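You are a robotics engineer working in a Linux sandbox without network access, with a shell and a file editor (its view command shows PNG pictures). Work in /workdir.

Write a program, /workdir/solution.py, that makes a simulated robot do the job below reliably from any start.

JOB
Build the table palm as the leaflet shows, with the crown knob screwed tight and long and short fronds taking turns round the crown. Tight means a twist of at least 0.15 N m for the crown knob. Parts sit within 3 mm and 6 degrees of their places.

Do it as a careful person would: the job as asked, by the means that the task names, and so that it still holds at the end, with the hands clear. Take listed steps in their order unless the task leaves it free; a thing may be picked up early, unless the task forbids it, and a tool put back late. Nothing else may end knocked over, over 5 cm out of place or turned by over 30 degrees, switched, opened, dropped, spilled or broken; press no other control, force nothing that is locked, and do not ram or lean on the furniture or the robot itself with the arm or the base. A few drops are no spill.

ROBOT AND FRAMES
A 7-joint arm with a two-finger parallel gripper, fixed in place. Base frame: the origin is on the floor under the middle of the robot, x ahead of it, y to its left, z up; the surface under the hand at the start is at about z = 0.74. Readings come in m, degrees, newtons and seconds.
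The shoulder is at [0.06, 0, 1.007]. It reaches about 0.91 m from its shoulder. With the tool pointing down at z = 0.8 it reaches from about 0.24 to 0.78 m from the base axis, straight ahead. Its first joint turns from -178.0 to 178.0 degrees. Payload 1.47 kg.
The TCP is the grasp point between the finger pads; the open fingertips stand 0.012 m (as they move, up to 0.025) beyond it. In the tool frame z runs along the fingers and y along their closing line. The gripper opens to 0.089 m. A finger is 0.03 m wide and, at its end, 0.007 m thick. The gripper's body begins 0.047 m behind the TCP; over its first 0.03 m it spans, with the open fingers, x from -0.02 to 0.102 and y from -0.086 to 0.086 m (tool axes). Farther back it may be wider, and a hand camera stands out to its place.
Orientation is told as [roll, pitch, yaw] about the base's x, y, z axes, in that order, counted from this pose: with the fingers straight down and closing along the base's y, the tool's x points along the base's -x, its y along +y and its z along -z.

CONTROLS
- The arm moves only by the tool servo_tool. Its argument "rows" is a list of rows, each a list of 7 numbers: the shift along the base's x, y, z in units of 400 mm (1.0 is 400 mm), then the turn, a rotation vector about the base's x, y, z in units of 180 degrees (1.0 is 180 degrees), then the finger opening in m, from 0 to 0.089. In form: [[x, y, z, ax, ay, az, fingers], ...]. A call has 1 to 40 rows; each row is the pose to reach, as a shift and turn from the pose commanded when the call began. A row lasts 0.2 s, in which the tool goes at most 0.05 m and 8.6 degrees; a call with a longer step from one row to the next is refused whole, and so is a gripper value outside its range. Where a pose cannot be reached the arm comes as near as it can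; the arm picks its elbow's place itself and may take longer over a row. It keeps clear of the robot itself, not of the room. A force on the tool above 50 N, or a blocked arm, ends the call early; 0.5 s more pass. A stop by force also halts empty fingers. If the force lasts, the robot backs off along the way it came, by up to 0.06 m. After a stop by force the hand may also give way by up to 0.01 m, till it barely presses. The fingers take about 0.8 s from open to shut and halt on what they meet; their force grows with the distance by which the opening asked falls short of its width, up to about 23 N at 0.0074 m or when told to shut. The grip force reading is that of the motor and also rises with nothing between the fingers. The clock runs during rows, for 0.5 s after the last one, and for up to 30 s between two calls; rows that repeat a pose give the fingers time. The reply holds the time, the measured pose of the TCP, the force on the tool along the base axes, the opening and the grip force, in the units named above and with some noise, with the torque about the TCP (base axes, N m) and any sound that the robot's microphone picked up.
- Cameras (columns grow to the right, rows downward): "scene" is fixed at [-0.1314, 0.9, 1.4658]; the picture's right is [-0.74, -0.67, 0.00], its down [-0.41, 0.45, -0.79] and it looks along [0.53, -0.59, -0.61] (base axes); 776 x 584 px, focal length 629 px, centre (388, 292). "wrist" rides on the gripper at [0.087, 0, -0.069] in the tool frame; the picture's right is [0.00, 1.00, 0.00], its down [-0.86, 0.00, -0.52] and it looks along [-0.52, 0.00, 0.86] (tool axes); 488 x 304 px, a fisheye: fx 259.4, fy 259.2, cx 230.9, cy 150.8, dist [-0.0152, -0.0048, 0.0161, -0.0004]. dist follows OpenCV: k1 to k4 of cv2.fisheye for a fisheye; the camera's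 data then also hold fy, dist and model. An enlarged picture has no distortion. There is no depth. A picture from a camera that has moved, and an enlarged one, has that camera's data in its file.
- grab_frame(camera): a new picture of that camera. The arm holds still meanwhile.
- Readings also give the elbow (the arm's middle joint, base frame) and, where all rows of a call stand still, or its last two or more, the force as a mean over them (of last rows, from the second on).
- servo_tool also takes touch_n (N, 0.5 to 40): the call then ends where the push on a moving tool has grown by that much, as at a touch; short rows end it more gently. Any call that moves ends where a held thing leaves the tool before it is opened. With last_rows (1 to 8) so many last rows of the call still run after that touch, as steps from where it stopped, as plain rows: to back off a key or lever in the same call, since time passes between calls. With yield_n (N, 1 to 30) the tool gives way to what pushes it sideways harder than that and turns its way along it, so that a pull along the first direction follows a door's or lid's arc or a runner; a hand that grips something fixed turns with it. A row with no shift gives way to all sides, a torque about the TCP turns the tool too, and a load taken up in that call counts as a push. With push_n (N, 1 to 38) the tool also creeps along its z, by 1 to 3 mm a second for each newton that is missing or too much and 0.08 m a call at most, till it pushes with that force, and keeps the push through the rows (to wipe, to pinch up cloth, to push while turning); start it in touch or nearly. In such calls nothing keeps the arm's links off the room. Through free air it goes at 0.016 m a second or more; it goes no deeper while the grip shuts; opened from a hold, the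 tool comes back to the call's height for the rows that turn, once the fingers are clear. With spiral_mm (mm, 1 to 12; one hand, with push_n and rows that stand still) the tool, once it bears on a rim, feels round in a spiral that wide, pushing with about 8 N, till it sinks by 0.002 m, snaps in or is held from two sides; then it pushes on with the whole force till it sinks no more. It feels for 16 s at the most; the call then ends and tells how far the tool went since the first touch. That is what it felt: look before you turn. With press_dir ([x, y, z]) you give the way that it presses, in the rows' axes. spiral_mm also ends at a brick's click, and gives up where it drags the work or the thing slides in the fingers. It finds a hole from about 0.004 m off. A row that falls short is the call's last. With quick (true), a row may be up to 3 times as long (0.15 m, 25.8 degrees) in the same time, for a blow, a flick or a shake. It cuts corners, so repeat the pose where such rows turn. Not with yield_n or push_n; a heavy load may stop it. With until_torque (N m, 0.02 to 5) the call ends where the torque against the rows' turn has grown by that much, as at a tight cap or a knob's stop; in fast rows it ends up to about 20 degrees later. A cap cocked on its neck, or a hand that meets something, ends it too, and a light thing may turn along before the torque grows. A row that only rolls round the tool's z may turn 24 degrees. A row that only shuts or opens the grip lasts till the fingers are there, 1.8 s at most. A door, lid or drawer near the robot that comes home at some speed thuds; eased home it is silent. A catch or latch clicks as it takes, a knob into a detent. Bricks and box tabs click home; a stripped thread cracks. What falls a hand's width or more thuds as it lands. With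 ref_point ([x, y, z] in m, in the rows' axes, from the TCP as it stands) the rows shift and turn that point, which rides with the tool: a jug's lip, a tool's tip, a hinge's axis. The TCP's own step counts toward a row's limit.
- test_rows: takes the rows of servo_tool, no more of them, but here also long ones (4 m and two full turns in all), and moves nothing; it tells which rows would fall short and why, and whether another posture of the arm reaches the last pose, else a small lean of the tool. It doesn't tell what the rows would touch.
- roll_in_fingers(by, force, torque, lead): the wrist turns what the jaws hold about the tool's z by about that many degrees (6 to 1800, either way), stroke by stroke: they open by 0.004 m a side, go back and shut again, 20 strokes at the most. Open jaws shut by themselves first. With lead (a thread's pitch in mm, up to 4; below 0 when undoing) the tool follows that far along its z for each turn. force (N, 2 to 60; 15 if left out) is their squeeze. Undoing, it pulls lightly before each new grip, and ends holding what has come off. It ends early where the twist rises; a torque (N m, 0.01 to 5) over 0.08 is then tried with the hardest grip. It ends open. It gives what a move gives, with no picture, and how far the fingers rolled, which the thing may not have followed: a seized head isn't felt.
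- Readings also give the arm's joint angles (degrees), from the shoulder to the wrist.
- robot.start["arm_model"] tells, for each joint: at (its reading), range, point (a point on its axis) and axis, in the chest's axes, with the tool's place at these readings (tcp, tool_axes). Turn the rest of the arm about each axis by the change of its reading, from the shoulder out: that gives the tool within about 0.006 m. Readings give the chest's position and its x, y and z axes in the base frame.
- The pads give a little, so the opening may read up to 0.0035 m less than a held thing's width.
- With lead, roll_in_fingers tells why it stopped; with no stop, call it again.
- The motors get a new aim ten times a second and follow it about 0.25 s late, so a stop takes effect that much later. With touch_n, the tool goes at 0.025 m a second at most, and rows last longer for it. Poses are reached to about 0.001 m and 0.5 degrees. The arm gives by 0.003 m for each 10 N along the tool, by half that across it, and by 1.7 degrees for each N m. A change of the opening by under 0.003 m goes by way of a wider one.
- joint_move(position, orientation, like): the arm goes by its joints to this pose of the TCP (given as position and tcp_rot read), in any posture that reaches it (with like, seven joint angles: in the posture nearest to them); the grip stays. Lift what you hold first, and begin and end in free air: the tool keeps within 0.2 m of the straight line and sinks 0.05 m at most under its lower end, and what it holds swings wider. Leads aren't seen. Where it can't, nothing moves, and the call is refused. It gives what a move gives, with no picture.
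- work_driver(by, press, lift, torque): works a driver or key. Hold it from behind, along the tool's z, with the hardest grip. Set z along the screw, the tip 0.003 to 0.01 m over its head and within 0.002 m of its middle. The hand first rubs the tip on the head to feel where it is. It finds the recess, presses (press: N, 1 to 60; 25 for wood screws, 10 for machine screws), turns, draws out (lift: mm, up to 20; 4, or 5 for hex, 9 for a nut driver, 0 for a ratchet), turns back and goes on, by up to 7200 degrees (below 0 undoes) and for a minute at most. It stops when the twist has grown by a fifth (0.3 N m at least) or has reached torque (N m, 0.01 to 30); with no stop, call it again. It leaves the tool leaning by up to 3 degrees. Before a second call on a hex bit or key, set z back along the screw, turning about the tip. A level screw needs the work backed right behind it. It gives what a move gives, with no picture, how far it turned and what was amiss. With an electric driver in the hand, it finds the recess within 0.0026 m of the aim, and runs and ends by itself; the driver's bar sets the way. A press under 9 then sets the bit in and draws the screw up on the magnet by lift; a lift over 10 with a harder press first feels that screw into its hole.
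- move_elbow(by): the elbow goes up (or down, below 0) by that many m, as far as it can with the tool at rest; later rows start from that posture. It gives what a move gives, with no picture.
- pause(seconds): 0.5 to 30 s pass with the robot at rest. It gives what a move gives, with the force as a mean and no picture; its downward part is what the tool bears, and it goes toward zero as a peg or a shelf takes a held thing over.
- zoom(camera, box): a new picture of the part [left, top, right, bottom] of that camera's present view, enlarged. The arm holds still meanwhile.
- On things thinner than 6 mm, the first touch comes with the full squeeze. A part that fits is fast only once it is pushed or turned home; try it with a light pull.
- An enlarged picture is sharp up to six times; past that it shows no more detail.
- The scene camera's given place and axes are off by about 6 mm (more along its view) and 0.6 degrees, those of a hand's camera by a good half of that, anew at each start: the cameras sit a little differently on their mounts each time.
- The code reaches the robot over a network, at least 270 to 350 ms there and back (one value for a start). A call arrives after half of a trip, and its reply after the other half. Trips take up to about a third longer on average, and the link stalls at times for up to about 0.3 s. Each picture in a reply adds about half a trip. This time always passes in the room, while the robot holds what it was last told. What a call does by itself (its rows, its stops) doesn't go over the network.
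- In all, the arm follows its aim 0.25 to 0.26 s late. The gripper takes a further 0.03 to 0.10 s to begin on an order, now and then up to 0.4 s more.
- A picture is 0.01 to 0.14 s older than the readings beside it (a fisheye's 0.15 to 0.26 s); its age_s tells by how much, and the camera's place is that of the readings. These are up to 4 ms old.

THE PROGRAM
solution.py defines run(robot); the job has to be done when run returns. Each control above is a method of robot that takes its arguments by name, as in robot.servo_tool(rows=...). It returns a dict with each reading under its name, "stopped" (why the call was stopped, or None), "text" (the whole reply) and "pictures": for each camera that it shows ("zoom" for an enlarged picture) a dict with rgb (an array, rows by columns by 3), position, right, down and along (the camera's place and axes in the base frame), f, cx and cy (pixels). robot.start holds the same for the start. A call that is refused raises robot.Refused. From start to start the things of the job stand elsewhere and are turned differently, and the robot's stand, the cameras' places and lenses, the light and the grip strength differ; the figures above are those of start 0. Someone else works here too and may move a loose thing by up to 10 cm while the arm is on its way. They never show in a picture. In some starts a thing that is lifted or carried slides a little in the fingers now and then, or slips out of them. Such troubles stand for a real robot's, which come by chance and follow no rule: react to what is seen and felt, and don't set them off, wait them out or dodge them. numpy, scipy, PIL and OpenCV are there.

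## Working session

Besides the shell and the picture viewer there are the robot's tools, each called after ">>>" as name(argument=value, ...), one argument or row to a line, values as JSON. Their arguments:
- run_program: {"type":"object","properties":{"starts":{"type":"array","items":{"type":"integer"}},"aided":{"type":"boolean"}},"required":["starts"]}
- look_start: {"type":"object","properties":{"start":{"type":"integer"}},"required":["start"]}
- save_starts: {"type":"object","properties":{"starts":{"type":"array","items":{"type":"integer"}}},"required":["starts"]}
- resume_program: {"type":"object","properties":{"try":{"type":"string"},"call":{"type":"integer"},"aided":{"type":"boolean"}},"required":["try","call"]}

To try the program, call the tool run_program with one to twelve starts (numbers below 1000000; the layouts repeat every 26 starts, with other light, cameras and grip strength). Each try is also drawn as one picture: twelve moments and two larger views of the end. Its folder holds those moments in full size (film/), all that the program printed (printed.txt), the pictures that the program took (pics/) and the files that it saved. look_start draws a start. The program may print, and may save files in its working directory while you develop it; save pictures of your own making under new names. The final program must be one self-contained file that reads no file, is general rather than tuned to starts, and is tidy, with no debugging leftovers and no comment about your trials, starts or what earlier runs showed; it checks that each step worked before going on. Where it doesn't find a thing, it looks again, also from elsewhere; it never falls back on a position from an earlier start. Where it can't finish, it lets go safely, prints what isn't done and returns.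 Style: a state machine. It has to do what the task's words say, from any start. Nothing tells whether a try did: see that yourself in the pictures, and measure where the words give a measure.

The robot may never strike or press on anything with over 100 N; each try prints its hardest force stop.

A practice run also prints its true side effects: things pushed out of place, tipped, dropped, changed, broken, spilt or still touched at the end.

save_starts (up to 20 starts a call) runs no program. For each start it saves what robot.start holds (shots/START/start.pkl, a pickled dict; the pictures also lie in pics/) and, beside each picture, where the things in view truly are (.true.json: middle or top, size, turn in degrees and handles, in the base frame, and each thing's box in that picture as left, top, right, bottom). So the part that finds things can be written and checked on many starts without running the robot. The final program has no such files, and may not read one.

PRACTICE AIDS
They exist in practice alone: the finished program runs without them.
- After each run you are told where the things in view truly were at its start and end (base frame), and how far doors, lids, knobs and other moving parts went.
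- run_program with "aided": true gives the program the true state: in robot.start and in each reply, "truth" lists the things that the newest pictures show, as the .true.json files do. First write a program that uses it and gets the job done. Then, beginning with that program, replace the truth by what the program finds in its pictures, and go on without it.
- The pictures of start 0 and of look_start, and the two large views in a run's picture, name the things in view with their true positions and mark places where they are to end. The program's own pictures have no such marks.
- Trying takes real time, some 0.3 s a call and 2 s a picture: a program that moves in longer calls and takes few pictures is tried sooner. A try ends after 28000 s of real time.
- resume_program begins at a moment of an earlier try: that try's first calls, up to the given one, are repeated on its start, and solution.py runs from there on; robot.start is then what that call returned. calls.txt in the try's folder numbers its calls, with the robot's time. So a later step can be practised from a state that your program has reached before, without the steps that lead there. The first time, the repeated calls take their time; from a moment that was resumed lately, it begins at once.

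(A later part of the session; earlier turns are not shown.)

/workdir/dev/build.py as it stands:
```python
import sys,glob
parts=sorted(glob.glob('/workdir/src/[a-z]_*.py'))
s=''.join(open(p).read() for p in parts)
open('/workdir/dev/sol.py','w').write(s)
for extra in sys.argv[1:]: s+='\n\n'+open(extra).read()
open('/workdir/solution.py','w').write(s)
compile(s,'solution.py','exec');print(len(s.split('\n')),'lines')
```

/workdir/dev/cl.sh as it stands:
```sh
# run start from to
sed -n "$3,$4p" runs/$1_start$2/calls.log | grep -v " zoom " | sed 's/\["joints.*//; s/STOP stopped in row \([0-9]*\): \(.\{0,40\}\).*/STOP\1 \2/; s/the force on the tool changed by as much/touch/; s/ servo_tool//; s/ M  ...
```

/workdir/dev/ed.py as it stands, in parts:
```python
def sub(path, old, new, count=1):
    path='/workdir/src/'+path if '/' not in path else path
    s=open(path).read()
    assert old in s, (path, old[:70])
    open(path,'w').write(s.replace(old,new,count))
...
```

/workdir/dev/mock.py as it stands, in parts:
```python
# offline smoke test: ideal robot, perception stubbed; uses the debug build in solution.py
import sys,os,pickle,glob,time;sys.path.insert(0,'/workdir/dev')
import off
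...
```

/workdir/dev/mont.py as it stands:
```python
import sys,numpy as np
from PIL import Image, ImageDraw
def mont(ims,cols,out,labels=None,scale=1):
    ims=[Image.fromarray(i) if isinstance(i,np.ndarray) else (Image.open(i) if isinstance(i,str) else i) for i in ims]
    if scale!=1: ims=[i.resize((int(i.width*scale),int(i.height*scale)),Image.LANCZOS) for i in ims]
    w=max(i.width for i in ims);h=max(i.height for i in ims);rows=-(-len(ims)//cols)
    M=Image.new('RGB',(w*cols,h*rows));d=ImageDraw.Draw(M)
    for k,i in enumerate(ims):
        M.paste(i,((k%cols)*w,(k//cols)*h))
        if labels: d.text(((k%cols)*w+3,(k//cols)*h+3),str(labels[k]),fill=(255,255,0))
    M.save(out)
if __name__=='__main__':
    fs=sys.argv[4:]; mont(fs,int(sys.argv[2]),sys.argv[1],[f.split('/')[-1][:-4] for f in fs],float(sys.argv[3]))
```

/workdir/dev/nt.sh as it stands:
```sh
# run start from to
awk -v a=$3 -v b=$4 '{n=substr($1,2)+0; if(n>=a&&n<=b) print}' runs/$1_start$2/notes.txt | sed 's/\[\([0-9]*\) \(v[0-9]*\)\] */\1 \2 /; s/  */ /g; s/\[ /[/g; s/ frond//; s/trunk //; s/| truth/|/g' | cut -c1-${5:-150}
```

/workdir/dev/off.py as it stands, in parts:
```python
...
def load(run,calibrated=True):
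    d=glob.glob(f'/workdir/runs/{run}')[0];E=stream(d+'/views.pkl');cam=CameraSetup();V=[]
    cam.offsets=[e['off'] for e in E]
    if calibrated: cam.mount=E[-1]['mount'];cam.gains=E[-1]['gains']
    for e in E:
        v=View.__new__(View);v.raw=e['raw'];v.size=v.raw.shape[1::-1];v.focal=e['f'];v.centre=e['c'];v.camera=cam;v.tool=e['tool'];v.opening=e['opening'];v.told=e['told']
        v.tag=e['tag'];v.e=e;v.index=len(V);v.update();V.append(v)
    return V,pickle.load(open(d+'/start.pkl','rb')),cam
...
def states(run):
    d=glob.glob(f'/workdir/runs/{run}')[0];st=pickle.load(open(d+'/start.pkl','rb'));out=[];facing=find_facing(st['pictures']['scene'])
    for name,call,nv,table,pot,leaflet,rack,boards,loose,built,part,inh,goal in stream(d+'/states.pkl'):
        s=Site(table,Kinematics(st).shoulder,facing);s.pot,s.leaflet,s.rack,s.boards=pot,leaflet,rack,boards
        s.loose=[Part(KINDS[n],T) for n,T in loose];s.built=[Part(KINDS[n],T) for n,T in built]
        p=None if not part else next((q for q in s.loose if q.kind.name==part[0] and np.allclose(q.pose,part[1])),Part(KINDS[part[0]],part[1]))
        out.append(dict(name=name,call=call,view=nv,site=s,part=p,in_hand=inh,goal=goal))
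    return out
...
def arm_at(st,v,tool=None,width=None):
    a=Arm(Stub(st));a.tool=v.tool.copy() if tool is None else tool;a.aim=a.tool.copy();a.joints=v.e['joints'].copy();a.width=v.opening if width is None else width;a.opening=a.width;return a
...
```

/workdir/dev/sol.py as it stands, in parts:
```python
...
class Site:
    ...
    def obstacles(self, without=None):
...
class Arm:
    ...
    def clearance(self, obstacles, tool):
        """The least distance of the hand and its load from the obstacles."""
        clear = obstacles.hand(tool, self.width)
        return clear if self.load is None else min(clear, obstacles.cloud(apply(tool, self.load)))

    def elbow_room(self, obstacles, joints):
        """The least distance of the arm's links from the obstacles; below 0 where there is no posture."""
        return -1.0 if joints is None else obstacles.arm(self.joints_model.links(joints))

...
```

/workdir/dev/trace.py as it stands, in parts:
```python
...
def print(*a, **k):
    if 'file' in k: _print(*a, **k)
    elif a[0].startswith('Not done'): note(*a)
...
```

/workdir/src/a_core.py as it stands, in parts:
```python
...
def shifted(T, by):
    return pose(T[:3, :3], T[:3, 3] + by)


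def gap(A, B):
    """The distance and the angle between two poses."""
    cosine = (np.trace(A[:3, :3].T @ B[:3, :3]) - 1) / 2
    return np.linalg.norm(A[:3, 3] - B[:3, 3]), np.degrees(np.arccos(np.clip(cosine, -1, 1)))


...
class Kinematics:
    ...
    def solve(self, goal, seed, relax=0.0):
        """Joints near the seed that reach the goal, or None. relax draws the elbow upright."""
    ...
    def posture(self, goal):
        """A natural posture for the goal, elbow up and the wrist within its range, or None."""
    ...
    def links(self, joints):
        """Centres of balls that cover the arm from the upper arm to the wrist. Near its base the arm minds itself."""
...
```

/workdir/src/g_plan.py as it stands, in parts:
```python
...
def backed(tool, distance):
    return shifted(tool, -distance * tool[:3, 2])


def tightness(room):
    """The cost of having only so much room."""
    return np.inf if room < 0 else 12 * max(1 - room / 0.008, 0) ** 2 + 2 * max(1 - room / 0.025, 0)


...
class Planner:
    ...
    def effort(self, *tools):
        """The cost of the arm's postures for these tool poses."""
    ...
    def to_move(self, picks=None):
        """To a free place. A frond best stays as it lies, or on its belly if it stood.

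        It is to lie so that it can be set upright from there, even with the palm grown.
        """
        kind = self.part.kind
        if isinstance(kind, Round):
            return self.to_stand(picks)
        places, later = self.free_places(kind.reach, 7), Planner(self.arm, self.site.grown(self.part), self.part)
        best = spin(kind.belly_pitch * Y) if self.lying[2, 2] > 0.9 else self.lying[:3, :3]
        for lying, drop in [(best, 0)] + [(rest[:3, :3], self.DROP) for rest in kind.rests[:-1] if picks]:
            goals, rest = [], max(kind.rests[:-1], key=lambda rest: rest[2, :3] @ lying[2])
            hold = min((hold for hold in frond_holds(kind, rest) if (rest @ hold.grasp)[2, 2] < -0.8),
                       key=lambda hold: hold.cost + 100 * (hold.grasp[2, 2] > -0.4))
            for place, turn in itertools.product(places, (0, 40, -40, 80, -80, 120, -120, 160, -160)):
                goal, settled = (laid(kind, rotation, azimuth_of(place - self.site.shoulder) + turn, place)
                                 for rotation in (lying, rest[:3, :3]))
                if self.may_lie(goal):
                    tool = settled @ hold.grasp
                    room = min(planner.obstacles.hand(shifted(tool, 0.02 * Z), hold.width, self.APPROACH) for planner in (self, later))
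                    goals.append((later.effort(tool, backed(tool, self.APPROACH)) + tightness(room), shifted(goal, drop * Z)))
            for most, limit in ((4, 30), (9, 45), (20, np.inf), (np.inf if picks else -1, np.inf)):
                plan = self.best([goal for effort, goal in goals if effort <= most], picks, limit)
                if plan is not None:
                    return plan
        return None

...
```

```bash
cd /workdir && export OMP_NUM_THREADS=1 && cat > /tmp/e2.py <<'E'
import sys;sys.path.insert(0,'/workdir/dev')
from ed import *
sub('g_plan.py','''                    goals.append((later.effort(tool, backed(tool, self.APPROACH)) + tightness(room), shifted(goal, drop * Z)))
            for most, limit in ((4, 30), (9, 45), (20, np.inf), (np.inf if picks else -1, np.inf)):''','''                    effort = later.effort(tool, backed(tool, self.APPROACH)) + tightness(room) + 4 * gap(goal, self.lying)[0]
                    goals.append((effort, shifted(goal, drop * Z)))
            for most, limit in [(5, 30), (10, 45), (22, np.inf)] + [(np.inf, np.inf)] * bool(picks):''')
E
python /tmp/e2.py && python dev/build.py dev/dbg.py dev/trace.py && (python dev/mock.py 029_start74 029_start50 029_start44 029_start66 029_start49 > /tmp/o1 2>&1 & python dev/mock.py 029_start73 029_start165 029_start51 029_start38 027_start43 > /tmp/o2 2>&1; wait; cat /tmp/o1 /tmp/o2 | cut -c1-600; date)
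```

```text
2864 lines
029_start74 [770 v132] END 16 1204  cpu 77 jm 81 ['park', 'set_down', 'park', 'park'] [406 v73] !! links pick -0.002 [-36. -33.  15. 134.  16.  81. -42.]; [525 v93] !! links inspect -0.01 [ -34.  -35.   13.  135.   16.   84. -105.]; [611 v108] !! links inspect_holder -0.003 [-27. -30.  21. 160. -18.  40.  80.]; [695 v122] !! links inspect_holder 0.0 [-25. -34.  14. 108.  -8. 108.  98.]
029_start50 [642 v116] END 16 951  cpu 56 jm 52 ['park'] [482 v89] !! links inspect 0.0 [-38. -32.  26. 161. -27.  69.  82.]
029_start44 [633 v114] END 16 957  cpu 55 jm 53 ['park'] [213 v40] !! unreachable row lift [0.53 0.63 0.77] [ 49.  76.   3.  32.  12.  56. -46.]
029_start66 [668 v118] END 16 994  cpu 46 jm 66 ['set_down', 'park'] 
029_start49 [646 v118] END 16 990  cpu 50 jm 51 ['park', 'turn_over'] [638 v116] !! unreachable row plant [0.39 0.43 1.04] [  47.   40.    2.   53.    9.  115. -159.]
029_start73 [216 v42] END 7 335  cpu 31 jm 13 [] [213 v42] !! choose Lost no crown knob is in sight and in reach; [213 v42] !! choose Lost no crown knob is in sight and in reach; [213 v42] !! choose Lost no crown knob is in sight and in reach; [213 v42] !! choose Lost no crown knob is in sight and in reach; [213 v42] !! choose Lost no crown knob is in sight and in reach; [213 v42] !! choose Lost no crown knob is in sight and in reach; [213 v42] !! choose Lost no crown knob is in sight and in reach; [213 v42] !! choose Lost no crown knob is in sight and in reach; [213 v42] !! choose Lost no cro
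029_start165 [647 v116] END 16 973  cpu 49 jm 49 ['turn_over', 'park'] [471 v90] !! links inspect -0.001 [-19. -47.  10. 167.  40.  44. -68.]; [639 v114] !! unreachable row plant [0.65 0.17 1.05] [ 19.  41.  -2.  50.  -3.  98. 152.]
029_start51 [789 v128] END 16 1196  cpu 54 jm 107 ['park', 'turn_over', 'park'] [379 v69] !! unreachable row lift [0.28 0.   0.8 ] [  1. -27.   0. 173.  -1.  39.  -2.]; [712 v118] !! links inspect_holder -0.003 [-23. -37.  17. 102. -23. 114.  83.]; [723 v120] !! unreachable row lift [ 0.27 -0.06  0.8 ] [-15. -26.  -1. 173.  -1.  39. 157.]
029_start38 [701 v121] END 16 1062  cpu 52 jm 78 ['park', 'park'] [577 v102] !! links inspect -0.008 [-23. -40.  13. 147.   3.  72. -91.]
027_start43 [770 v132] END 16 1175  cpu 66 jm 76 ['set_down', 'turn_over', 'park', 'set_down', 'park'] [7 v2] !! links pick -0.002 [110.  46. -19.  85.  21.  32.  -7.]; [194 v38] !! links pick -0.013 [114.  41. -18.  83.  28.  57.  64.]; [716 v125] !! links park -0.011 [ 39.  25.   6. 128. -65.  78. 115.]
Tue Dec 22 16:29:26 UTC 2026
```

```bash
cd /workdir && cp -r src /tmp/src_030
```

```text
(no output)
```

>>> run_program(
  starts=[156,157,158,159,160,161,162,163,164,166,167,175],
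)

```text
start 156: the program ran to its end; ended at 2013 s after 1091 calls; force stops 0; side effects: none; picture: runs/030_start156/film.png
truly, at the start (base frame, m): weighted palm pot middle [0.567, 0.175, 0.851], turned 162.0 degrees; trunk foot middle [0.361, 0.423, 0.761], turned 94.0 degrees; trunk section middle [0.446, 0.347, 0.761], turned -179.0 degrees; trunk section middle [0.557, 0.385, 0.753], turned 161.0 degrees; trunk section middle [0.318, 0.33, 0.761], turned -145.0 degrees; trunk section middle [0.243, 0.602, 0.753], turned -34.0 degrees; coconut ring middle [0.382, 0.206, 0.748], turned -93.0 degrees; slotted crown middle [0.275, 0.434, 0.757], turned 73.0 degrees; long frond middle [0.344, 0.025, 0.775], turned -2.0 degrees; short frond middle [0.292, 0.142, 0.75], turned -153.0 degrees; long frond middle [0.339, -0.105, 0.775], turned -2.0 degrees; short frond middle [0.329, -0.039, 0.794], turned -2.0 degrees; long frond middle [0.503, -0.313, 0.768], turned 157.0 degrees; short frond middle [0.412, -0.31, 0.752], turned -167.0 degrees; long frond middle [0.336, -0.17, 0.775], turned -2.0 degrees; short frond middle [0.466, -0.11, 0.794], turned -2.0 degrees
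truly, at the end (base frame, m): weighted palm pot middle [0.566, 0.173, 0.851], turned 159.0 degrees; trunk foot middle [0.566, 0.173, 0.791], turned 59.0 degrees; trunk section middle [0.566, 0.173, 0.898], turned 163.0 degrees; trunk section middle [0.565, 0.173, 0.844], turned 136.0 degrees; trunk section middle [0.566, 0.173, 0.871], turned -159.0 degrees; trunk section middle [0.566, 0.173, 0.817], turned -20.0 degrees; coconut ring middle [0.566, 0.174, 0.92], turned -95.0 degrees; slotted crown middle [0.565, 0.173, 0.939], turned 25.0 degrees; long frond middle [0.6, 0.099, 0.96], turned -65.0 degrees; short frond middle [0.542, 0.108, 0.979], turned -110.0 degrees; long frond middle [0.64, 0.208, 0.96], turned 25.0 degrees; short frond middle [0.589, 0.239, 0.979], turned 70.0 degrees; long frond middle [0.491, 0.139, 0.96], turned -155.0 degrees; short frond middle [0.631, 0.149, 0.979], turned -20.0 degrees; long frond middle [0.531, 0.248, 0.96], turned 115.0 degrees; short frond middle [0.5, 0.198, 0.979], turned 160.0 degrees

start 157: the program ran to its end; ended at 1479 s after 859 calls; force stops 0; side effects: none; picture: runs/030_start157/film.png
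truly, at the start (base frame, m): weighted palm pot middle [0.639, 0.137, 0.851], turned -112.0 degrees; trunk foot middle [0.569, 0.37, 0.761], turned 113.0 degrees; trunk section middle [0.633, 0.459, 0.753], turned 127.0 degrees; trunk section middle [0.494, 0.596, 0.753], turned 72.0 degrees; trunk section middle [0.345, 0.44, 0.753], turned 54.0 degrees; trunk section middle [0.575, 0.583, 0.753], turned -106.0 degrees; coconut ring middle [0.351, 0.534, 0.748], turned -97.0 degrees; slotted crown middle [0.446, 0.504, 0.759], turned 6.0 degrees; long frond middle [0.418, 0.169, 0.757], turned 165.0 degrees; short frond middle [0.557, -0.098, 0.794], turned 1.0 degrees; long frond middle [0.43, -0.165, 0.775], turned 1.0 degrees; short frond middle [0.417, -0.1, 0.794], turned 1.0 degrees; long frond middle [0.568, -0.279, 0.757], turned -13.0 degrees; short frond middle [0.556, -0.033, 0.794], turned 1.0 degrees; long frond middle [0.431, -0.23, 0.775], turned 1.0 degrees; short frond middle [0.558, -0.163, 0.794], turned 1.0 degrees
truly, at the end (base frame, m): weighted palm pot middle [0.639, 0.137, 0.851], turned -111.0 degrees; trunk foot middle [0.639, 0.137, 0.791], turned 43.0 degrees; trunk section middle [0.639, 0.137, 0.817], turned 96.0 degrees; trunk section middle [0.639, 0.137, 0.898], turned 0.0 degrees; trunk section middle [0.639, 0.137, 0.844], turned 59.0 degrees; trunk section middle [0.639, 0.137, 0.871], turned -53.0 degrees; coconut ring middle [0.639, 0.137, 0.92], turned -97.0 degrees; slotted crown middle [0.639, 0.137, 0.939], turned -84.0 degrees; long frond middle [0.631, 0.219, 0.96], turned 96.0 degrees; short frond middle [0.694, 0.093, 0.979], turned -39.0 degrees; long frond middle [0.648, 0.055, 0.96], turned -84.0 degrees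; short frond middle [0.596, 0.082, 0.979], turned -129.0 degrees; long frond middle [0.558, 0.127, 0.96], turned -174.0 degrees; short frond middle [0.683, 0.192, 0.979], turned 51.0 degrees; long frond middle [0.721, 0.146, 0.96], turned 6.0 degrees; short frond middle [0.585, 0.18, 0.979], turned 141.0 degrees

start 158: the program ran to its end; ended at 1809 s after 986 calls; force stops 0; side effects: none; picture: runs/030_start158/film.png
truly, at the start (base frame, m): weighted palm pot middle [0.577, 0.068, 0.851], turned 86.0 degrees; trunk foot middle [0.408, 0.494, 0.761], turned -175.0 degrees; trunk section middle [0.227, 0.299, 0.753], turned 52.0 degrees; trunk section middle [0.279, 0.093, 0.753], turned 17.0 degrees; trunk section middle [0.558, 0.22, 0.753], turned 115.0 degrees; trunk section middle [0.327, 0.266, 0.761], turned -112.0 degrees; coconut ring middle [0.203, 0.439, 0.748], turned 35.0 degrees; slotted crown middle [0.241, 0.198, 0.751], turned 136.0 degrees; long frond middle [0.349, -0.089, 0.775], turned 0.0 degrees; short frond middle [0.477, -0.154, 0.794], turned 0.0 degrees; long frond middle [0.35, -0.219, 0.775], turned 0.0 degrees; short frond middle [0.337, -0.155, 0.794], turned 0.0 degrees; long frond middle [0.527, -0.38, 0.768], turned -17.0 degrees; short frond middle [0.387, 0.001, 0.754], turned 149.0 degrees; long frond middle [0.328, -0.34, 0.761], turned 92.0 degrees; short frond middle [0.478, -0.219, 0.794], turned 0.0 degrees
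truly, at the end (base frame, m): weighted palm pot middle [0.674, 0.052, 0.851], turned 86.0 degrees; trunk foot middle [0.674, 0.052, 0.791], turned -178.0 degrees; trunk section middle [0.674, 0.052, 0.898], turned 52.0 degrees; trunk section middle [0.674, 0.052, 0.844], turned 54.0 degrees; trunk section middle [0.674, 0.052, 0.817], turned 83.0 degrees; trunk section middle [0.674, 0.052, 0.871], turned -105.0 degrees; coconut ring middle [0.674, 0.052, 0.92], turned 36.0 degrees; slotted crown middle [0.675, 0.052, 0.939], turned -177.0 degrees; long frond middle [0.73, 0.113, 0.96], turned 48.0 degrees; short frond middle [0.671, 0.121, 0.979], turned 93.0 degrees; long frond middle [0.736, -0.003, 0.96], turned -42.0 degrees; short frond middle [0.605, 0.048, 0.979], turned -177.0 degrees; long frond middle [0.62, -0.009, 0.96], turned -132.0 degrees; short frond middle [0.678, -0.018, 0.979], turned -87.0 degrees; long frond middle [0.614, 0.107, 0.96], turned 138.0 degrees; short frond middle [0.744, 0.055, 0.979], turned 3.0 degrees

start 159: the program ran to its end; ended at 1932 s after 1046 calls; force stops 0; side effects: none; picture: runs/030_start159/film.png
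truly, at the start (base frame, m): weighted palm pot middle [0.636, 0.201, 0.851], turned 85.0 degrees; trunk foot middle [0.334, 0.57, 0.753], turned -115.0 degrees; trunk section middle [0.616, 0.563, 0.753], turned 113.0 degrees; trunk section middle [0.613, 0.329, 0.753], turned -17.0 degrees; trunk section middle [0.371, 0.257, 0.753], turned 173.0 degrees; trunk section middle [0.421, 0.577, 0.761], turned -79.0 degrees; coconut ring middle [0.323, 0.48, 0.748], turned 43.0 degrees; slotted crown middle [0.544, 0.586, 0.759], turned 9.0 degrees; long frond middle [0.423, 0.009, 0.775], turned 4.0 degrees; short frond middle [0.385, 0.129, 0.749], turned 130.0 degrees; long frond middle [0.433, -0.121, 0.775], turned 4.0 degrees; short frond middle [0.415, -0.057, 0.794], turned 4.0 degrees; long frond middle [0.577, -0.175, 0.775], turned 4.0 degrees; short frond middle [0.55, 0.018, 0.794], turned 4.0 degrees; long frond middle [0.438, -0.186, 0.775], turned 4.0 degrees; short frond middle [0.56, -0.111, 0.794], turned 4.0 degrees
truly, at the end (base frame, m): weighted palm pot middle [0.636, 0.201, 0.851], turned 85.0 degrees; trunk foot middle [0.636, 0.201, 0.791], turned -109.0 degrees; trunk section middle [0.635, 0.201, 0.898], turned 59.0 degrees; trunk section middle [0.636, 0.201, 0.817], turned -145.0 degrees; trunk section middle [0.636, 0.201, 0.844], turned 144.0 degrees; trunk section middle [0.636, 0.201, 0.871], turned -165.0 degrees; coconut ring middle [0.635, 0.201, 0.92], turned 148.0 degrees; slotted crown middle [0.635, 0.201, 0.939], turned 60.0 degrees; long frond middle [0.614, 0.28, 0.96], turned 105.0 degrees; short frond middle [0.6, 0.14, 0.979], turned -120.0 degrees; long frond middle [0.657, 0.122, 0.96], turned -75.0 degrees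; short frond middle [0.574, 0.235, 0.979], turned 150.0 degrees; long frond middle [0.714, 0.222, 0.96], turned 15.0 degrees; short frond middle [0.695, 0.166, 0.979], turned -30.0 degrees; long frond middle [0.556, 0.18, 0.96], turned -165.0 degrees; short frond middle [0.669, 0.262, 0.979], turned 60.0 degrees

start 160: the program ran to its end; ended at 1645 s after 890 calls; force stops 0; side effects: none; picture: runs/030_start160/film.png
truly, at the start (base frame, m): weighted palm pot middle [0.515, 0.033, 0.851], turned 19.0 degrees; trunk foot middle [0.238, 0.204, 0.753], turned -118.0 degrees; trunk section middle [0.296, 0.435, 0.761], turned -77.0 degrees; trunk section middle [0.523, 0.194, 0.753], turned -94.0 degrees; trunk section middle [0.548, 0.335, 0.753], turned 103.0 degrees; trunk section middle [0.287, 0.052, 0.753], turned 135.0 degrees; coconut ring middle [0.392, 0.24, 0.756], turned 143.0 degrees; slotted crown middle [0.411, 0.419, 0.759], turned -143.0 degrees; long frond middle [0.332, -0.122, 0.775], turned 0.0 degrees; short frond middle [0.459, -0.187, 0.794], turned 0.0 degrees; long frond middle [0.332, -0.252, 0.775], turned 0.0 degrees; short frond middle [0.316, -0.376, 0.757], turned -46.0 degrees; long frond middle [0.447, -0.445, 0.757], turned -37.0 degrees; short frond middle [0.459, -0.122, 0.794], turned 0.0 degrees; long frond middle [0.332, -0.317, 0.775], turned 0.0 degrees; short frond middle [0.686, -0.255, 0.749], turned 170.0 degrees
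truly, at the end (base frame, m): weighted palm pot middle [0.515, 0.032, 0.851], turned 18.0 degrees; trunk foot middle [0.516, 0.032, 0.791], turned -168.0 degrees; trunk section middle [0.515, 0.032, 0.898], turned -144.0 degrees; trunk section middle [0.516, 0.033, 0.817], turned -104.0 degrees; trunk section middle [0.515, 0.032, 0.871], turned 60.0 degrees; trunk section middle [0.516, 0.033, 0.844], turned 112.0 degrees; coconut ring middle [0.515, 0.032, 0.92], turned 112.0 degrees; slotted crown middle [0.515, 0.032, 0.939], turned 127.0 degrees; long frond middle [0.449, -0.017, 0.96], turned -143.0 degrees; short frond middle [0.526, 0.101, 0.979], turned 82.0 degrees; long frond middle [0.581, 0.081, 0.96], turned 37.0 degrees; short frond middle [0.446, 0.042, 0.979], turned 172.0 degrees; long frond middle [0.466, 0.098, 0.96], turned 127.0 degrees; short frond middle [0.584, 0.022, 0.979], turned -8.0 degrees; long frond middle [0.564, -0.034, 0.96], turned -53.0 degrees; short frond middle [0.505, -0.037, 0.979], turned -98.0 degrees

start 161: the program ran to its end; ended at 1465 s after 796 calls; force stops 0; side effects: none; picture: runs/030_start161/film.png
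truly, at the start (base frame, m): weighted palm pot middle [0.463, 0.084, 0.851], turned 108.0 degrees; trunk foot middle [0.235, 0.305, 0.753], turned -9.0 degrees; trunk section middle [0.409, 0.232, 0.761], turned 110.0 degrees; trunk section middle [0.287, 0.118, 0.753], turned -9.0 degrees; trunk section middle [0.459, 0.448, 0.761], turned -166.0 degrees; trunk section middle [0.24, 0.059, 0.753], turned 97.0 degrees; coconut ring middle [0.344, 0.588, 0.748], turned -45.0 degrees; slotted crown middle [0.336, 0.238, 0.759], turned 74.0 degrees; long frond middle [0.274, -0.095, 0.761], turned -67.0 degrees; short frond middle [0.472, -0.167, 0.794], turned 7.0 degrees; long frond middle [0.353, -0.247, 0.775], turned 7.0 degrees; short frond middle [0.333, -0.184, 0.794], turned 7.0 degrees; long frond middle [0.498, -0.345, 0.761], turned 46.0 degrees; short frond middle [0.465, -0.103, 0.794], turned 7.0 degrees; long frond middle [0.338, -0.377, 0.761], turned 38.0 degrees; short frond middle [0.48, -0.232, 0.794], turned 7.0 degrees
truly, at the end (base frame, m): weighted palm pot middle [0.462, 0.083, 0.851], turned 106.0 degrees; trunk foot middle [0.462, 0.084, 0.791], turned -20.0 degrees; trunk section middle [0.462, 0.083, 0.817], turned 90.0 degrees; trunk section middle [0.462, 0.083, 0.844], turned 84.0 degrees; trunk section middle [0.462, 0.083, 0.898], turned 107.0 degrees; trunk section middle [0.462, 0.083, 0.871], turned -162.0 degrees; coconut ring middle [0.462, 0.084, 0.92], turned -109.0 degrees; slotted crown middle [0.462, 0.083, 0.939], turned 28.0 degrees; long frond middle [0.424, 0.155, 0.96], turned 118.0 degrees; short frond middle [0.483, 0.15, 0.979], turned 73.0 degrees; long frond middle [0.535, 0.121, 0.96], turned 28.0 degrees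; short frond middle [0.333, -0.183, 0.794], turned 7.0 degrees; long frond middle [0.501, 0.011, 0.96], turned -62.0 degrees; short frond middle [0.529, 0.063, 0.979], turned -17.0 degrees; long frond middle [0.39, 0.045, 0.96], turned -152.0 degrees; short frond middle [0.442, 0.016, 0.979], turned -107.0 degrees

start 162: the program ran to its end; ended at 1683 s after 982 calls; force stops 0; side effects: none; picture: runs/030_start162/film.png
truly, at the start (base frame, m): weighted palm pot middle [0.483, 0.252, 0.851], turned -88.0 degrees; trunk foot middle [0.599, 0.471, 0.753], turned 100.0 degrees; trunk section middle [0.313, 0.661, 0.753], turned 34.0 degrees; trunk section middle [0.473, 0.512, 0.761], turned 167.0 degrees; trunk section middle [0.443, 0.715, 0.753], turned 5.0 degrees; trunk section middle [0.451, 0.446, 0.761], turned -96.0 degrees; coconut ring middle [0.291, 0.545, 0.748], turned -126.0 degrees; slotted crown middle [0.405, 0.603, 0.759], turned -51.0 degrees; long frond middle [0.329, 0.016, 0.761], turned 14.0 degrees; short frond middle [0.647, 0.234, 0.749], turned -116.0 degrees; long frond middle [0.4, -0.069, 0.775], turned 2.0 degrees; short frond middle [0.324, 0.255, 0.749], turned -33.0 degrees; long frond middle [0.639, -0.147, 0.761], turned 166.0 degrees; short frond middle [0.523, 0.066, 0.794], turned 2.0 degrees; long frond middle [0.458, -0.206, 0.768], turned 66.0 degrees; short frond middle [0.527, -0.064, 0.794], turned 2.0 degrees
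truly, at the end (base frame, m): weighted palm pot middle [0.483, 0.251, 0.851], turned -89.0 degrees; trunk foot middle [0.482, 0.251, 0.791], turned -97.0 degrees; trunk section middle [0.483, 0.251, 0.898], turned 20.0 degrees; trunk section middle [0.483, 0.25, 0.844], turned 175.0 degrees; trunk section middle [0.483, 0.251, 0.871], turned -27.0 degrees; trunk section middle [0.483, 0.251, 0.817], turned -125.0 degrees; coconut ring middle [0.483, 0.251, 0.92], turned -113.0 degrees; slotted crown middle [0.483, 0.251, 0.939], turned -85.0 degrees; long frond middle [0.476, 0.332, 0.96], turned 95.0 degrees; short frond middle [0.439, 0.197, 0.979], turned -130.0 degrees; long frond middle [0.565, 0.259, 0.96], turned 5.0 degrees; short frond middle [0.43, 0.295, 0.979], turned 140.0 degrees; long frond middle [0.402, 0.243, 0.96], turned -175.0 degrees; short frond middle [0.527, 0.305, 0.979], turned 50.0 degrees; long frond middle [0.491, 0.169, 0.96], turned -85.0 degrees; short frond middle [0.537, 0.206, 0.979], turned -40.0 degrees

start 163: the program ran to its end; ended at 2728 s after 1584 calls; force stops 0; side effects: none; picture: runs/030_start163/film.png
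truly, at the start (base frame, m): weighted palm pot middle [0.324, 0.089, 0.851], turned 109.0 degrees; trunk foot middle [0.555, 0.204, 0.753], turned -143.0 degrees; trunk section middle [0.352, 0.232, 0.761], turned -50.0 degrees; trunk section middle [0.454, 0.488, 0.761], turned -119.0 degrees; trunk section middle [0.403, 0.388, 0.761], turned -121.0 degrees; trunk section middle [0.532, 0.441, 0.753], turned -58.0 degrees; coconut ring middle [0.216, 0.483, 0.748], turned 153.0 degrees; slotted crown middle [0.559, 0.303, 0.751], turned 21.0 degrees; long frond middle [0.332, -0.072, 0.775], turned 0.0 degrees; short frond middle [0.543, 0.076, 0.749], turned -16.0 degrees; long frond middle [0.332, -0.202, 0.775], turned 0.0 degrees; short frond middle [0.319, -0.137, 0.794], turned 0.0 degrees; long frond middle [0.485, -0.316, 0.761], turned 145.0 degrees; short frond middle [0.459, -0.072, 0.794], turned 0.0 degrees; long frond middle [0.332, -0.267, 0.775], turned 0.0 degrees; short frond middle [0.291, -0.392, 0.749], turned 0.0 degrees
truly, at the end (base frame, m): weighted palm pot middle [0.325, 0.089, 0.851], turned 109.0 degrees; trunk foot middle [0.324, 0.089, 0.791], turned -152.0 degrees; trunk section middle [0.324, 0.089, 0.817], turned -152.0 degrees; trunk section middle [0.325, 0.089, 0.871], turned 143.0 degrees; trunk section middle [0.324, 0.089, 0.844], turned -118.0 degrees; trunk section middle [0.325, 0.089, 0.898], turned -62.0 degrees; coconut ring middle [0.325, 0.089, 0.92], turned 157.0 degrees; slotted crown middle [0.324, 0.089, 0.939], turned -122.0 degrees; long frond middle [0.368, 0.159, 0.96], turned 58.0 degrees; short frond middle [0.256, 0.074, 0.979], turned -167.0 degrees; long frond middle [0.394, 0.045, 0.96],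 turned -32.0 degrees; short frond middle [0.392, 0.105, 0.979], turned 13.0 degrees; long frond middle [0.281, 0.019, 0.96], turned -122.0 degrees; short frond middle [0.309, 0.157, 0.979], turned 103.0 degrees; long frond middle [0.255, 0.133, 0.96], turned 148.0 degrees; short frond middle [0.34, 0.021, 0.979], turned -77.0 degrees

start 164: the program ran to its end; ended at 1626 s after 847 calls; force stops 0; side effects: none; picture: runs/030_start164/film.png
truly, at the start (base frame, m): weighted palm pot middle [0.516, 0.236, 0.851], turned -116.0 degrees; trunk foot middle [0.363, 0.648, 0.761], turned -86.0 degrees; trunk section middle [0.243, 0.528, 0.753], turned 107.0 degrees; trunk section middle [0.355, 0.319, 0.753], turned -116.0 degrees; trunk section middle [0.542, 0.62, 0.753], turned 52.0 degrees; trunk section middle [0.375, 0.38, 0.761], turned 168.0 degrees; coconut ring middle [0.318, 0.506, 0.756], turned 160.0 degrees; slotted crown middle [0.264, 0.637, 0.755], turned -162.0 degrees; long frond middle [0.332, 0.078, 0.775], turned 0.0 degrees; short frond middle [0.459, 0.013, 0.794], turned 0.0 degrees; long frond middle [0.31, 0.199, 0.757], turned 33.0 degrees; short frond middle [0.319, 0.013, 0.794], turned 0.0 degrees; long frond middle [0.548, -0.211, 0.757], turned 179.0 degrees; short frond middle [0.459, 0.078, 0.794], turned 0.0 degrees; long frond middle [0.332, -0.117, 0.775], turned 0.0 degrees; short frond middle [0.358, -0.209, 0.749], turned -109.0 degrees
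truly, at the end (base frame, m): weighted palm pot middle [0.516, 0.236, 0.851], turned -117.0 degrees; trunk foot middle [0.517, 0.237, 0.791], turned -131.0 degrees; trunk section middle [0.516, 0.236, 0.898], turned 123.0 degrees; trunk section middle [0.517, 0.236, 0.817], turned 178.0 degrees; trunk section middle [0.516, 0.236, 0.871], turned -87.0 degrees; trunk section middle [0.516, 0.236, 0.844], turned 151.0 degrees; coconut ring middle [0.516, 0.236, 0.92], turned 174.0 degrees; slotted crown middle [0.516, 0.236, 0.939], turned 151.0 degrees; long frond middle [0.595, 0.259, 0.96], turned 16.0 degrees; short frond middle [0.577, 0.202, 0.979], turned -29.0 degrees; long frond middle [0.539, 0.157, 0.96], turned -74.0 degrees; short frond middle [0.483, 0.175, 0.979], turned -119.0 degrees; long frond middle [0.437, 0.214, 0.96], turned -164.0 degrees; short frond middle [0.55, 0.297, 0.979], turned 61.0 degrees; long frond middle [0.493, 0.315, 0.96], turned 106.0 degrees; short frond middle [0.455, 0.27, 0.979], turned 151.0 degrees

start 166: the program ran to its end; ended at 1693 s after 963 calls; force stops 0; side effects: none; picture: runs/030_start166/film.png
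truly, at the start (base frame, m): weighted palm pot middle [0.492, 0.139, 0.851], turned -78.0 degrees; trunk foot middle [0.562, 0.399, 0.753], turned 37.0 degrees; trunk section middle [0.416, 0.287, 0.761], turned 13.0 degrees; trunk section middle [0.576, 0.279, 0.753], turned 75.0 degrees; trunk section middle [0.562, 0.616, 0.753], turned 170.0 degrees; trunk section middle [0.473, 0.507, 0.761], turned 69.0 degrees; coconut ring middle [0.288, 0.452, 0.748], turned 171.0 degrees; slotted crown middle [0.396, 0.548, 0.759], turned 109.0 degrees; long frond middle [0.382, -0.022, 0.775], turned 0.0 degrees; short frond middle [0.509, -0.087, 0.794], turned 0.0 degrees; long frond middle [0.382, -0.152, 0.775], turned 0.0 degrees; short frond middle [0.369, -0.087, 0.794], turned 0.0 degrees; long frond middle [0.549, -0.34, 0.768], turned -58.0 degrees; short frond middle [0.285, 0.079, 0.742], turned 54.0 degrees; long frond middle [0.377, -0.341, 0.757], turned -155.0 degrees; short frond middle [0.509, -0.152, 0.794], turned 0.0 degrees
truly, at the end (base frame, m): weighted palm pot middle [0.492, 0.139, 0.851], turned -78.0 degrees; trunk foot middle [0.492, 0.139, 0.791], turned 33.0 degrees; trunk section middle [0.492, 0.139, 0.817], turned -6.0 degrees; trunk section middle [0.492, 0.139, 0.844], turned 66.0 degrees; trunk section middle [0.492, 0.139, 0.898], turned 142.0 degrees; trunk section middle [0.492, 0.139, 0.871], turned 66.0 degrees; coconut ring middle [0.493, 0.139, 0.92], turned 171.0 degrees; slotted crown middle [0.492, 0.138, 0.939], turned 109.0 degrees; long frond middle [0.569, 0.165, 0.96], turned 19.0 degrees; short frond middle [0.554, 0.108, 0.979], turned -26.0 degrees; long frond middle [0.518, 0.061, 0.96], turned -71.0 degrees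; short frond middle [0.461, 0.076, 0.979], turned -116.0 degrees; long frond middle [0.414, 0.112, 0.96], turned -161.0 degrees; short frond middle [0.429, 0.169, 0.979], turned 154.0 degrees; long frond middle [0.466, 0.216, 0.96], turned 109.0 degrees; short frond middle [0.522, 0.201, 0.979], turned 64.0 degrees

start 167: the program ran to its end; ended at 1876 s after 1096 calls; force stops 0; side effects: none; picture: runs/030_start167/film.png
truly, at the start (base frame, m): weighted palm pot middle [0.454, 0.095, 0.851], turned -93.0 degrees; trunk foot middle [0.611, 0.131, 0.753], turned 31.0 degrees; trunk section middle [0.226, 0.304, 0.753], turned 31.0 degrees; trunk section middle [0.245, 0.136, 0.753], turned -34.0 degrees; trunk section middle [0.359, 0.447, 0.761], turned -161.0 degrees; trunk section middle [0.242, 0.234, 0.753], turned 77.0 degrees; coconut ring middle [0.301, 0.542, 0.748], turned -140.0 degrees; slotted crown middle [0.262, 0.429, 0.755], turned -62.0 degrees; long frond middle [0.331, 0.092, 0.757], turned 89.0 degrees; short frond middle [0.493, -0.143, 0.794], turned 0.0 degrees; long frond middle [0.303, -0.2, 0.761], turned 54.0 degrees; short frond middle [0.27, 0.013, 0.75], turned -75.0 degrees; long frond middle [0.591, -0.087, 0.757], turned 97.0 degrees; short frond middle [0.512, -0.381, 0.75], turned -140.0 degrees; long frond middle [0.286, -0.348, 0.761], turned 47.0 degrees; short frond middle [0.493, -0.208, 0.794], turned 0.0 degrees
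truly, at the end (base frame, m): weighted palm pot middle [0.454, 0.095, 0.851], turned -93.0 degrees; trunk foot middle [0.454, 0.095, 0.791], turned 159.0 degrees; trunk section middle [0.453, 0.095, 0.871], turned -36.0 degrees; trunk section middle [0.454, 0.095, 0.817], turned 48.0 degrees; trunk section middle [0.454, 0.096, 0.898], turned 144.0 degrees; trunk section middle [0.454, 0.095, 0.844], turned 20.0 degrees; coconut ring middle [0.453, 0.095, 0.92], turned 130.0 degrees; slotted crown middle [0.454, 0.095, 0.939], turned 1.0 degrees; long frond middle [0.395, 0.152, 0.96], turned 136.0 degrees; short frond middle [0.524, 0.097, 0.979], turned 1.0 degrees; long frond middle [0.514, 0.039, 0.96], turned -44.0 degrees; short frond middle [0.452, 0.165, 0.979], turned 91.0 degrees; long frond middle [0.397, 0.036, 0.96], turned -134.0 degrees; short frond middle [0.384, 0.094, 0.979], turned -179.0 degrees; long frond middle [0.511, 0.155, 0.96], turned 46.0 degrees; short frond middle [0.456, 0.026, 0.979], turned -89.0 degrees

start 175: the program ran to its end; ended at 1786 s after 951 calls; force stops 0; side effects: none; picture: runs/030_start175/film.png
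truly, at the start (base frame, m): weighted palm pot middle [0.466, 0.065, 0.851], turned -85.0 degrees; trunk foot middle [0.28, 0.232, 0.761], turned 96.0 degrees; trunk section middle [0.369, 0.552, 0.753], turned 160.0 degrees; trunk section middle [0.349, 0.217, 0.761], turned 99.0 degrees; trunk section middle [0.284, 0.351, 0.761], turned 103.0 degrees; trunk section middle [0.537, 0.345, 0.753], turned 123.0 degrees; coconut ring middle [0.278, 0.493, 0.754], turned -40.0 degrees; slotted crown middle [0.476, 0.577, 0.751], turned -18.0 degrees; long frond middle [0.295, 0.067, 0.757], turned 128.0 degrees; short frond middle [0.48, -0.15, 0.794], turned -3.0 degrees; long frond middle [0.349, -0.208, 0.775], turned -3.0 degrees; short frond middle [0.34, -0.142, 0.794], turned -3.0 degrees; long frond middle [0.604, -0.343, 0.757], turned 45.0 degrees; short frond middle [0.484, -0.085, 0.794], turned -3.0 degrees; long frond middle [0.359, -0.404, 0.769], turned -119.0 degrees; short frond middle [0.477, -0.215, 0.794], turned -3.0 degrees
truly, at the end (base frame, m): weighted palm pot middle [0.466, 0.065, 0.851], turned -85.0 degrees; trunk foot middle [0.466, 0.065, 0.791], turned 49.0 degrees; trunk section middle [0.466, 0.065, 0.898], turned 105.0 degrees; trunk section middle [0.466, 0.065, 0.817], turned 90.0 degrees; trunk section middle [0.467, 0.065, 0.871], turned 34.0 degrees; trunk section middle [0.467, 0.065, 0.844], turned 77.0 degrees; coconut ring middle [0.466, 0.064, 0.92], turned 52.0 degrees; slotted crown middle [0.466, 0.065, 0.939], turned -62.0 degrees; long frond middle [0.394, 0.026, 0.96], turned -152.0 degrees; short frond middle [0.533, 0.044, 0.979], turned -17.0 degrees; long frond middle [0.539, 0.103, 0.96], turned 28.0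 degrees; short frond middle [0.399, 0.085, 0.979], turned 163.0 degrees; long frond middle [0.504, -0.008, 0.96], turned -62.0 degrees; short frond middle [0.487, 0.131, 0.979], turned 73.0 degrees; long frond middle [0.427, 0.137, 0.96], turned 118.0 degrees; short frond middle [0.445, -0.002, 0.979], turned -107.0 degrees
```

```bash
cd /workdir; for s in 156 157 158 159 160 161 162 163 164 166 167 175; do echo "== $s"; grep '!!\|END\|Not done' runs/030_start$s/notes.txt | cut -c1-170; done; grep -c "leant on" runs/030_*/calls.log | grep -v ':0'
```

```text
== 156
[128 v28] !! pick Lost the fingers have no proper hold of the trunk section
[1091 v172] END 16 2012.5 cpu 165
== 157
[859 v126] END 16 1478.8 cpu 99
== 158
[80 v19] !! calibrate Lost the pictures of the gravel do not agree
[986 v168] END 16 1808.5 cpu 136
== 159
[85 v22] !! pick Lost the trunk foot has been moved
[251 v54] !! thread Lost the part has slipped out of the fingers
[404 v83] !! thread Lost the part has slipped out of the fingers
[499 v103] !! lift Lost the part has slipped out of the fingers
[1046 v191] END 16 1932.2 cpu 290
== 160
[890 v138] END 16 1644.8 cpu 123
== 161
[796 v120] !! inspect Trouble no place to look from
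[796 v120] !! inspect Trouble no place to look from
[796 v120] !! inspect Trouble no place to look from
[796 v120] !! inspect Trouble no place to look from
[796 v120] !! inspect Trouble no place to look from
[796 v120] !! inspect Trouble no place to look from
[796 v120] !! inspect Trouble no place to look from
[796 v120] !! inspect Trouble no place to look from
[796 v120] !! inspect Trouble no place to look from
[796 v120] Not done: short frond
[796 v120] END 15 1464.1 cpu 243
== 162
[194 v39] !! inspect Lost the trunk section is not where it was
[982 v158] END 16 1682.7 cpu 146
== 163
[263 v40] !! lift Lost the part has slipped out of the fingers
[570 v87] !! lift Lost the part has slipped out of the fingers
[1380 v181] !! lift Lost the part has slipped out of the fingers
[1584 v208] END 16 2727.9 cpu 207
== 164
[847 v142] END 16 1626.2 cpu 129
== 166
[844 v135] !! lift Lost the part has slipped out of the fingers
[963 v159] END 16 1693.2 cpu 141
== 167
[107 v22] !! pick Lost the trunk foot has been moved
[1096 v154] END 16 1875.9 cpu 154
== 175
[951 v147] END 16 1786.1 cpu 142
```

```bash
cd /workdir && export OMP_NUM_THREADS=1 && bash dev/cl.sh 030 161 785 797 200; bash dev/nt.sh 030 161 790 797 160 | head -20; cat > /tmp/t9.py <<'E'
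import sys;sys.path.insert(0,'/workdir/dev')
from off import *
run='030_start161';V,st,cam=load(run);S=states(run);s=S[-1];site=s['site'];a=arm_at(st,V[-1]);ob=site.obstacles();K=a.joints_model
print(a.tool,a.joints,a.clearance(ob,a.tool),a.elbow_room(ob,a.joints),K.solve(a.aim,a.joints),K.posture(a.tool),K.low,K.high)
L=K.links(a.joints);d,i=ob.tree.query(L);j=(d-ob.margins[i]).argmin();print(j,L[j],ob.points[i[j]])
E
python /tmp/t9.py
```

```text
786 inspect {13} t 1447.5 [0.3046,-0.062,1.2521] [6.4,-15.8,131.5] F [0.5,0.4,-0.3] w 0.0158 0.0 J [19,-19,-25,83,-2,130,43]  
787 inspect joint_move {'position': [0.3046,-0.062,1.2521],'orientation': [6.399999999999996,-15.799999999999997,131.5],'like': [-21.41391535803396,-16.526697181659863,2.847558154807168,83.07919013739
788 inspect {6} t 1451.4 [0.2511,-0.1298,1.2518] [-26.7,-6.3,158.9] F [0.8,0.0,0.2] w 0.0158 0.0 J [-22,-26,-22,93,17,125,-10]  
789 inspect joint_move {'position': [0.2511,-0.1298,1.2518],'orientation': [-26.699999999999992,-6.29999999999999,158.9],'like': [-52.345466612426115,-22.95576950998979,-3.5903885188821993,92.13337350
790 inspect {4} t 1454.7 [0.2135,-0.1686,1.2535] [-33.1,22.7,166.7] F [0.7,-0.3,-1.4] w 0.0158 0.0 J [-49,-32,-22,103,29,120,-47]  
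791 inspect joint_move {'position': [0.2135,-0.1686,1.2535],'orientation': [-33.1,22.69999999999999,166.7],'like': [-73.57125742847008,-28.179925553773508,-7.801323432017134,101.5523251166387,34.66937
792 inspect {5} t 1458.7 [0.1594,-0.2029,1.2698] [-3.8,54.9,-171.6] F [-0.3,0.5,0.8] w 0.0158 0.0 J [-52,-48,-32,116,33,103,-76]  
793 joint_move REFUSED it found no way there; nothing moved
794 inspect {12} t 1463.0 [0.1386,-0.169,0.9299] [0.3,56.1,-168.7] F [0.2,0.6,-1.1] w 0.0158 0.1 J [-58,-77,-70,168,-10,77,-92]  
795 inspect {1} t 1464.1 [0.1386,-0.1691,0.9298] [0.2,56.1,-168.7] F [0.05,-0.4,0.06] w 0.0158 0.0 J [-58,-77,-70,168,-10,77,-92]  
796 v120 no travel [0.2123 -0.3564 0.9297] 0.038
796 v120 no travel [0.2124 -0.3564 0.9297] 0.038
796 v120 no travel [0.2331 -0.3524 0.9304] 0.041
796 v120 no travel [0.2332 -0.3523 0.9304] 0.041
796 v120 no travel [0.2254 -0.3461 0.93 ] 0.224
796 v120 no travel [0.2791 -0.3976 0.9377] 0.041
796 v120 no travel [0.2792 -0.3977 0.9376] 0.041
796 v120 no travel [0.299 -0.3937 0.9316] 0.042
796 v120 !! inspect Trouble no place to look from
796 v120 >> recover short t 1464.1
796 v120 >> choose short t 1464.1
796 v120 >> inspect short t 1464.1
796 v120 no travel [0.1377 -0.1686 0.9298] 0.041
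796 v120 no travel [0.1376 -0.1686 0.9298] 0.041
796 v120 no travel [0.1581 -0.2731 0.9298] 0.226
796 v120 no travel [0.1582 -0.2731 0.9298] 0.226
796 v120 no travel [0.1707 -0.2587 1.0305] 0.356
796 v120 no travel [0.1707 -0.2588 1.0305] 0.356
796 v120 no travel [0.2051 -0.1927 0.9399] 0.265
796 v120 no travel [0.1936 -0.2097 0.9457] 0.288
[[ 0.5469  0.1931  0.8146  0.1386]
 [ 0.1093 -0.9812  0.1592 -0.1691]
 [ 0.83    0.0019 -0.5577  0.9298]
 [ 0.      0.      0.      1.    ]] [-57.9 -77.4 -69.5 168.1 -10.5  77.3 -91.6] 0.03 -0.029226706696211684 [-57.8877 -77.3741 -69.5321 168.1317 -10.5075  77.2453 -91.5922] [-106.2354  -37.1877  -14.8096  165.7865   33.356    89.4559 -138.8098] [-171. -112. -171.    1. -171.  -91. -171.] [171. 114. 171. 177. 171. 174. 171.]
25 [-0.081   0.2014  1.0283] [-0.11  0.17  1.03]
```

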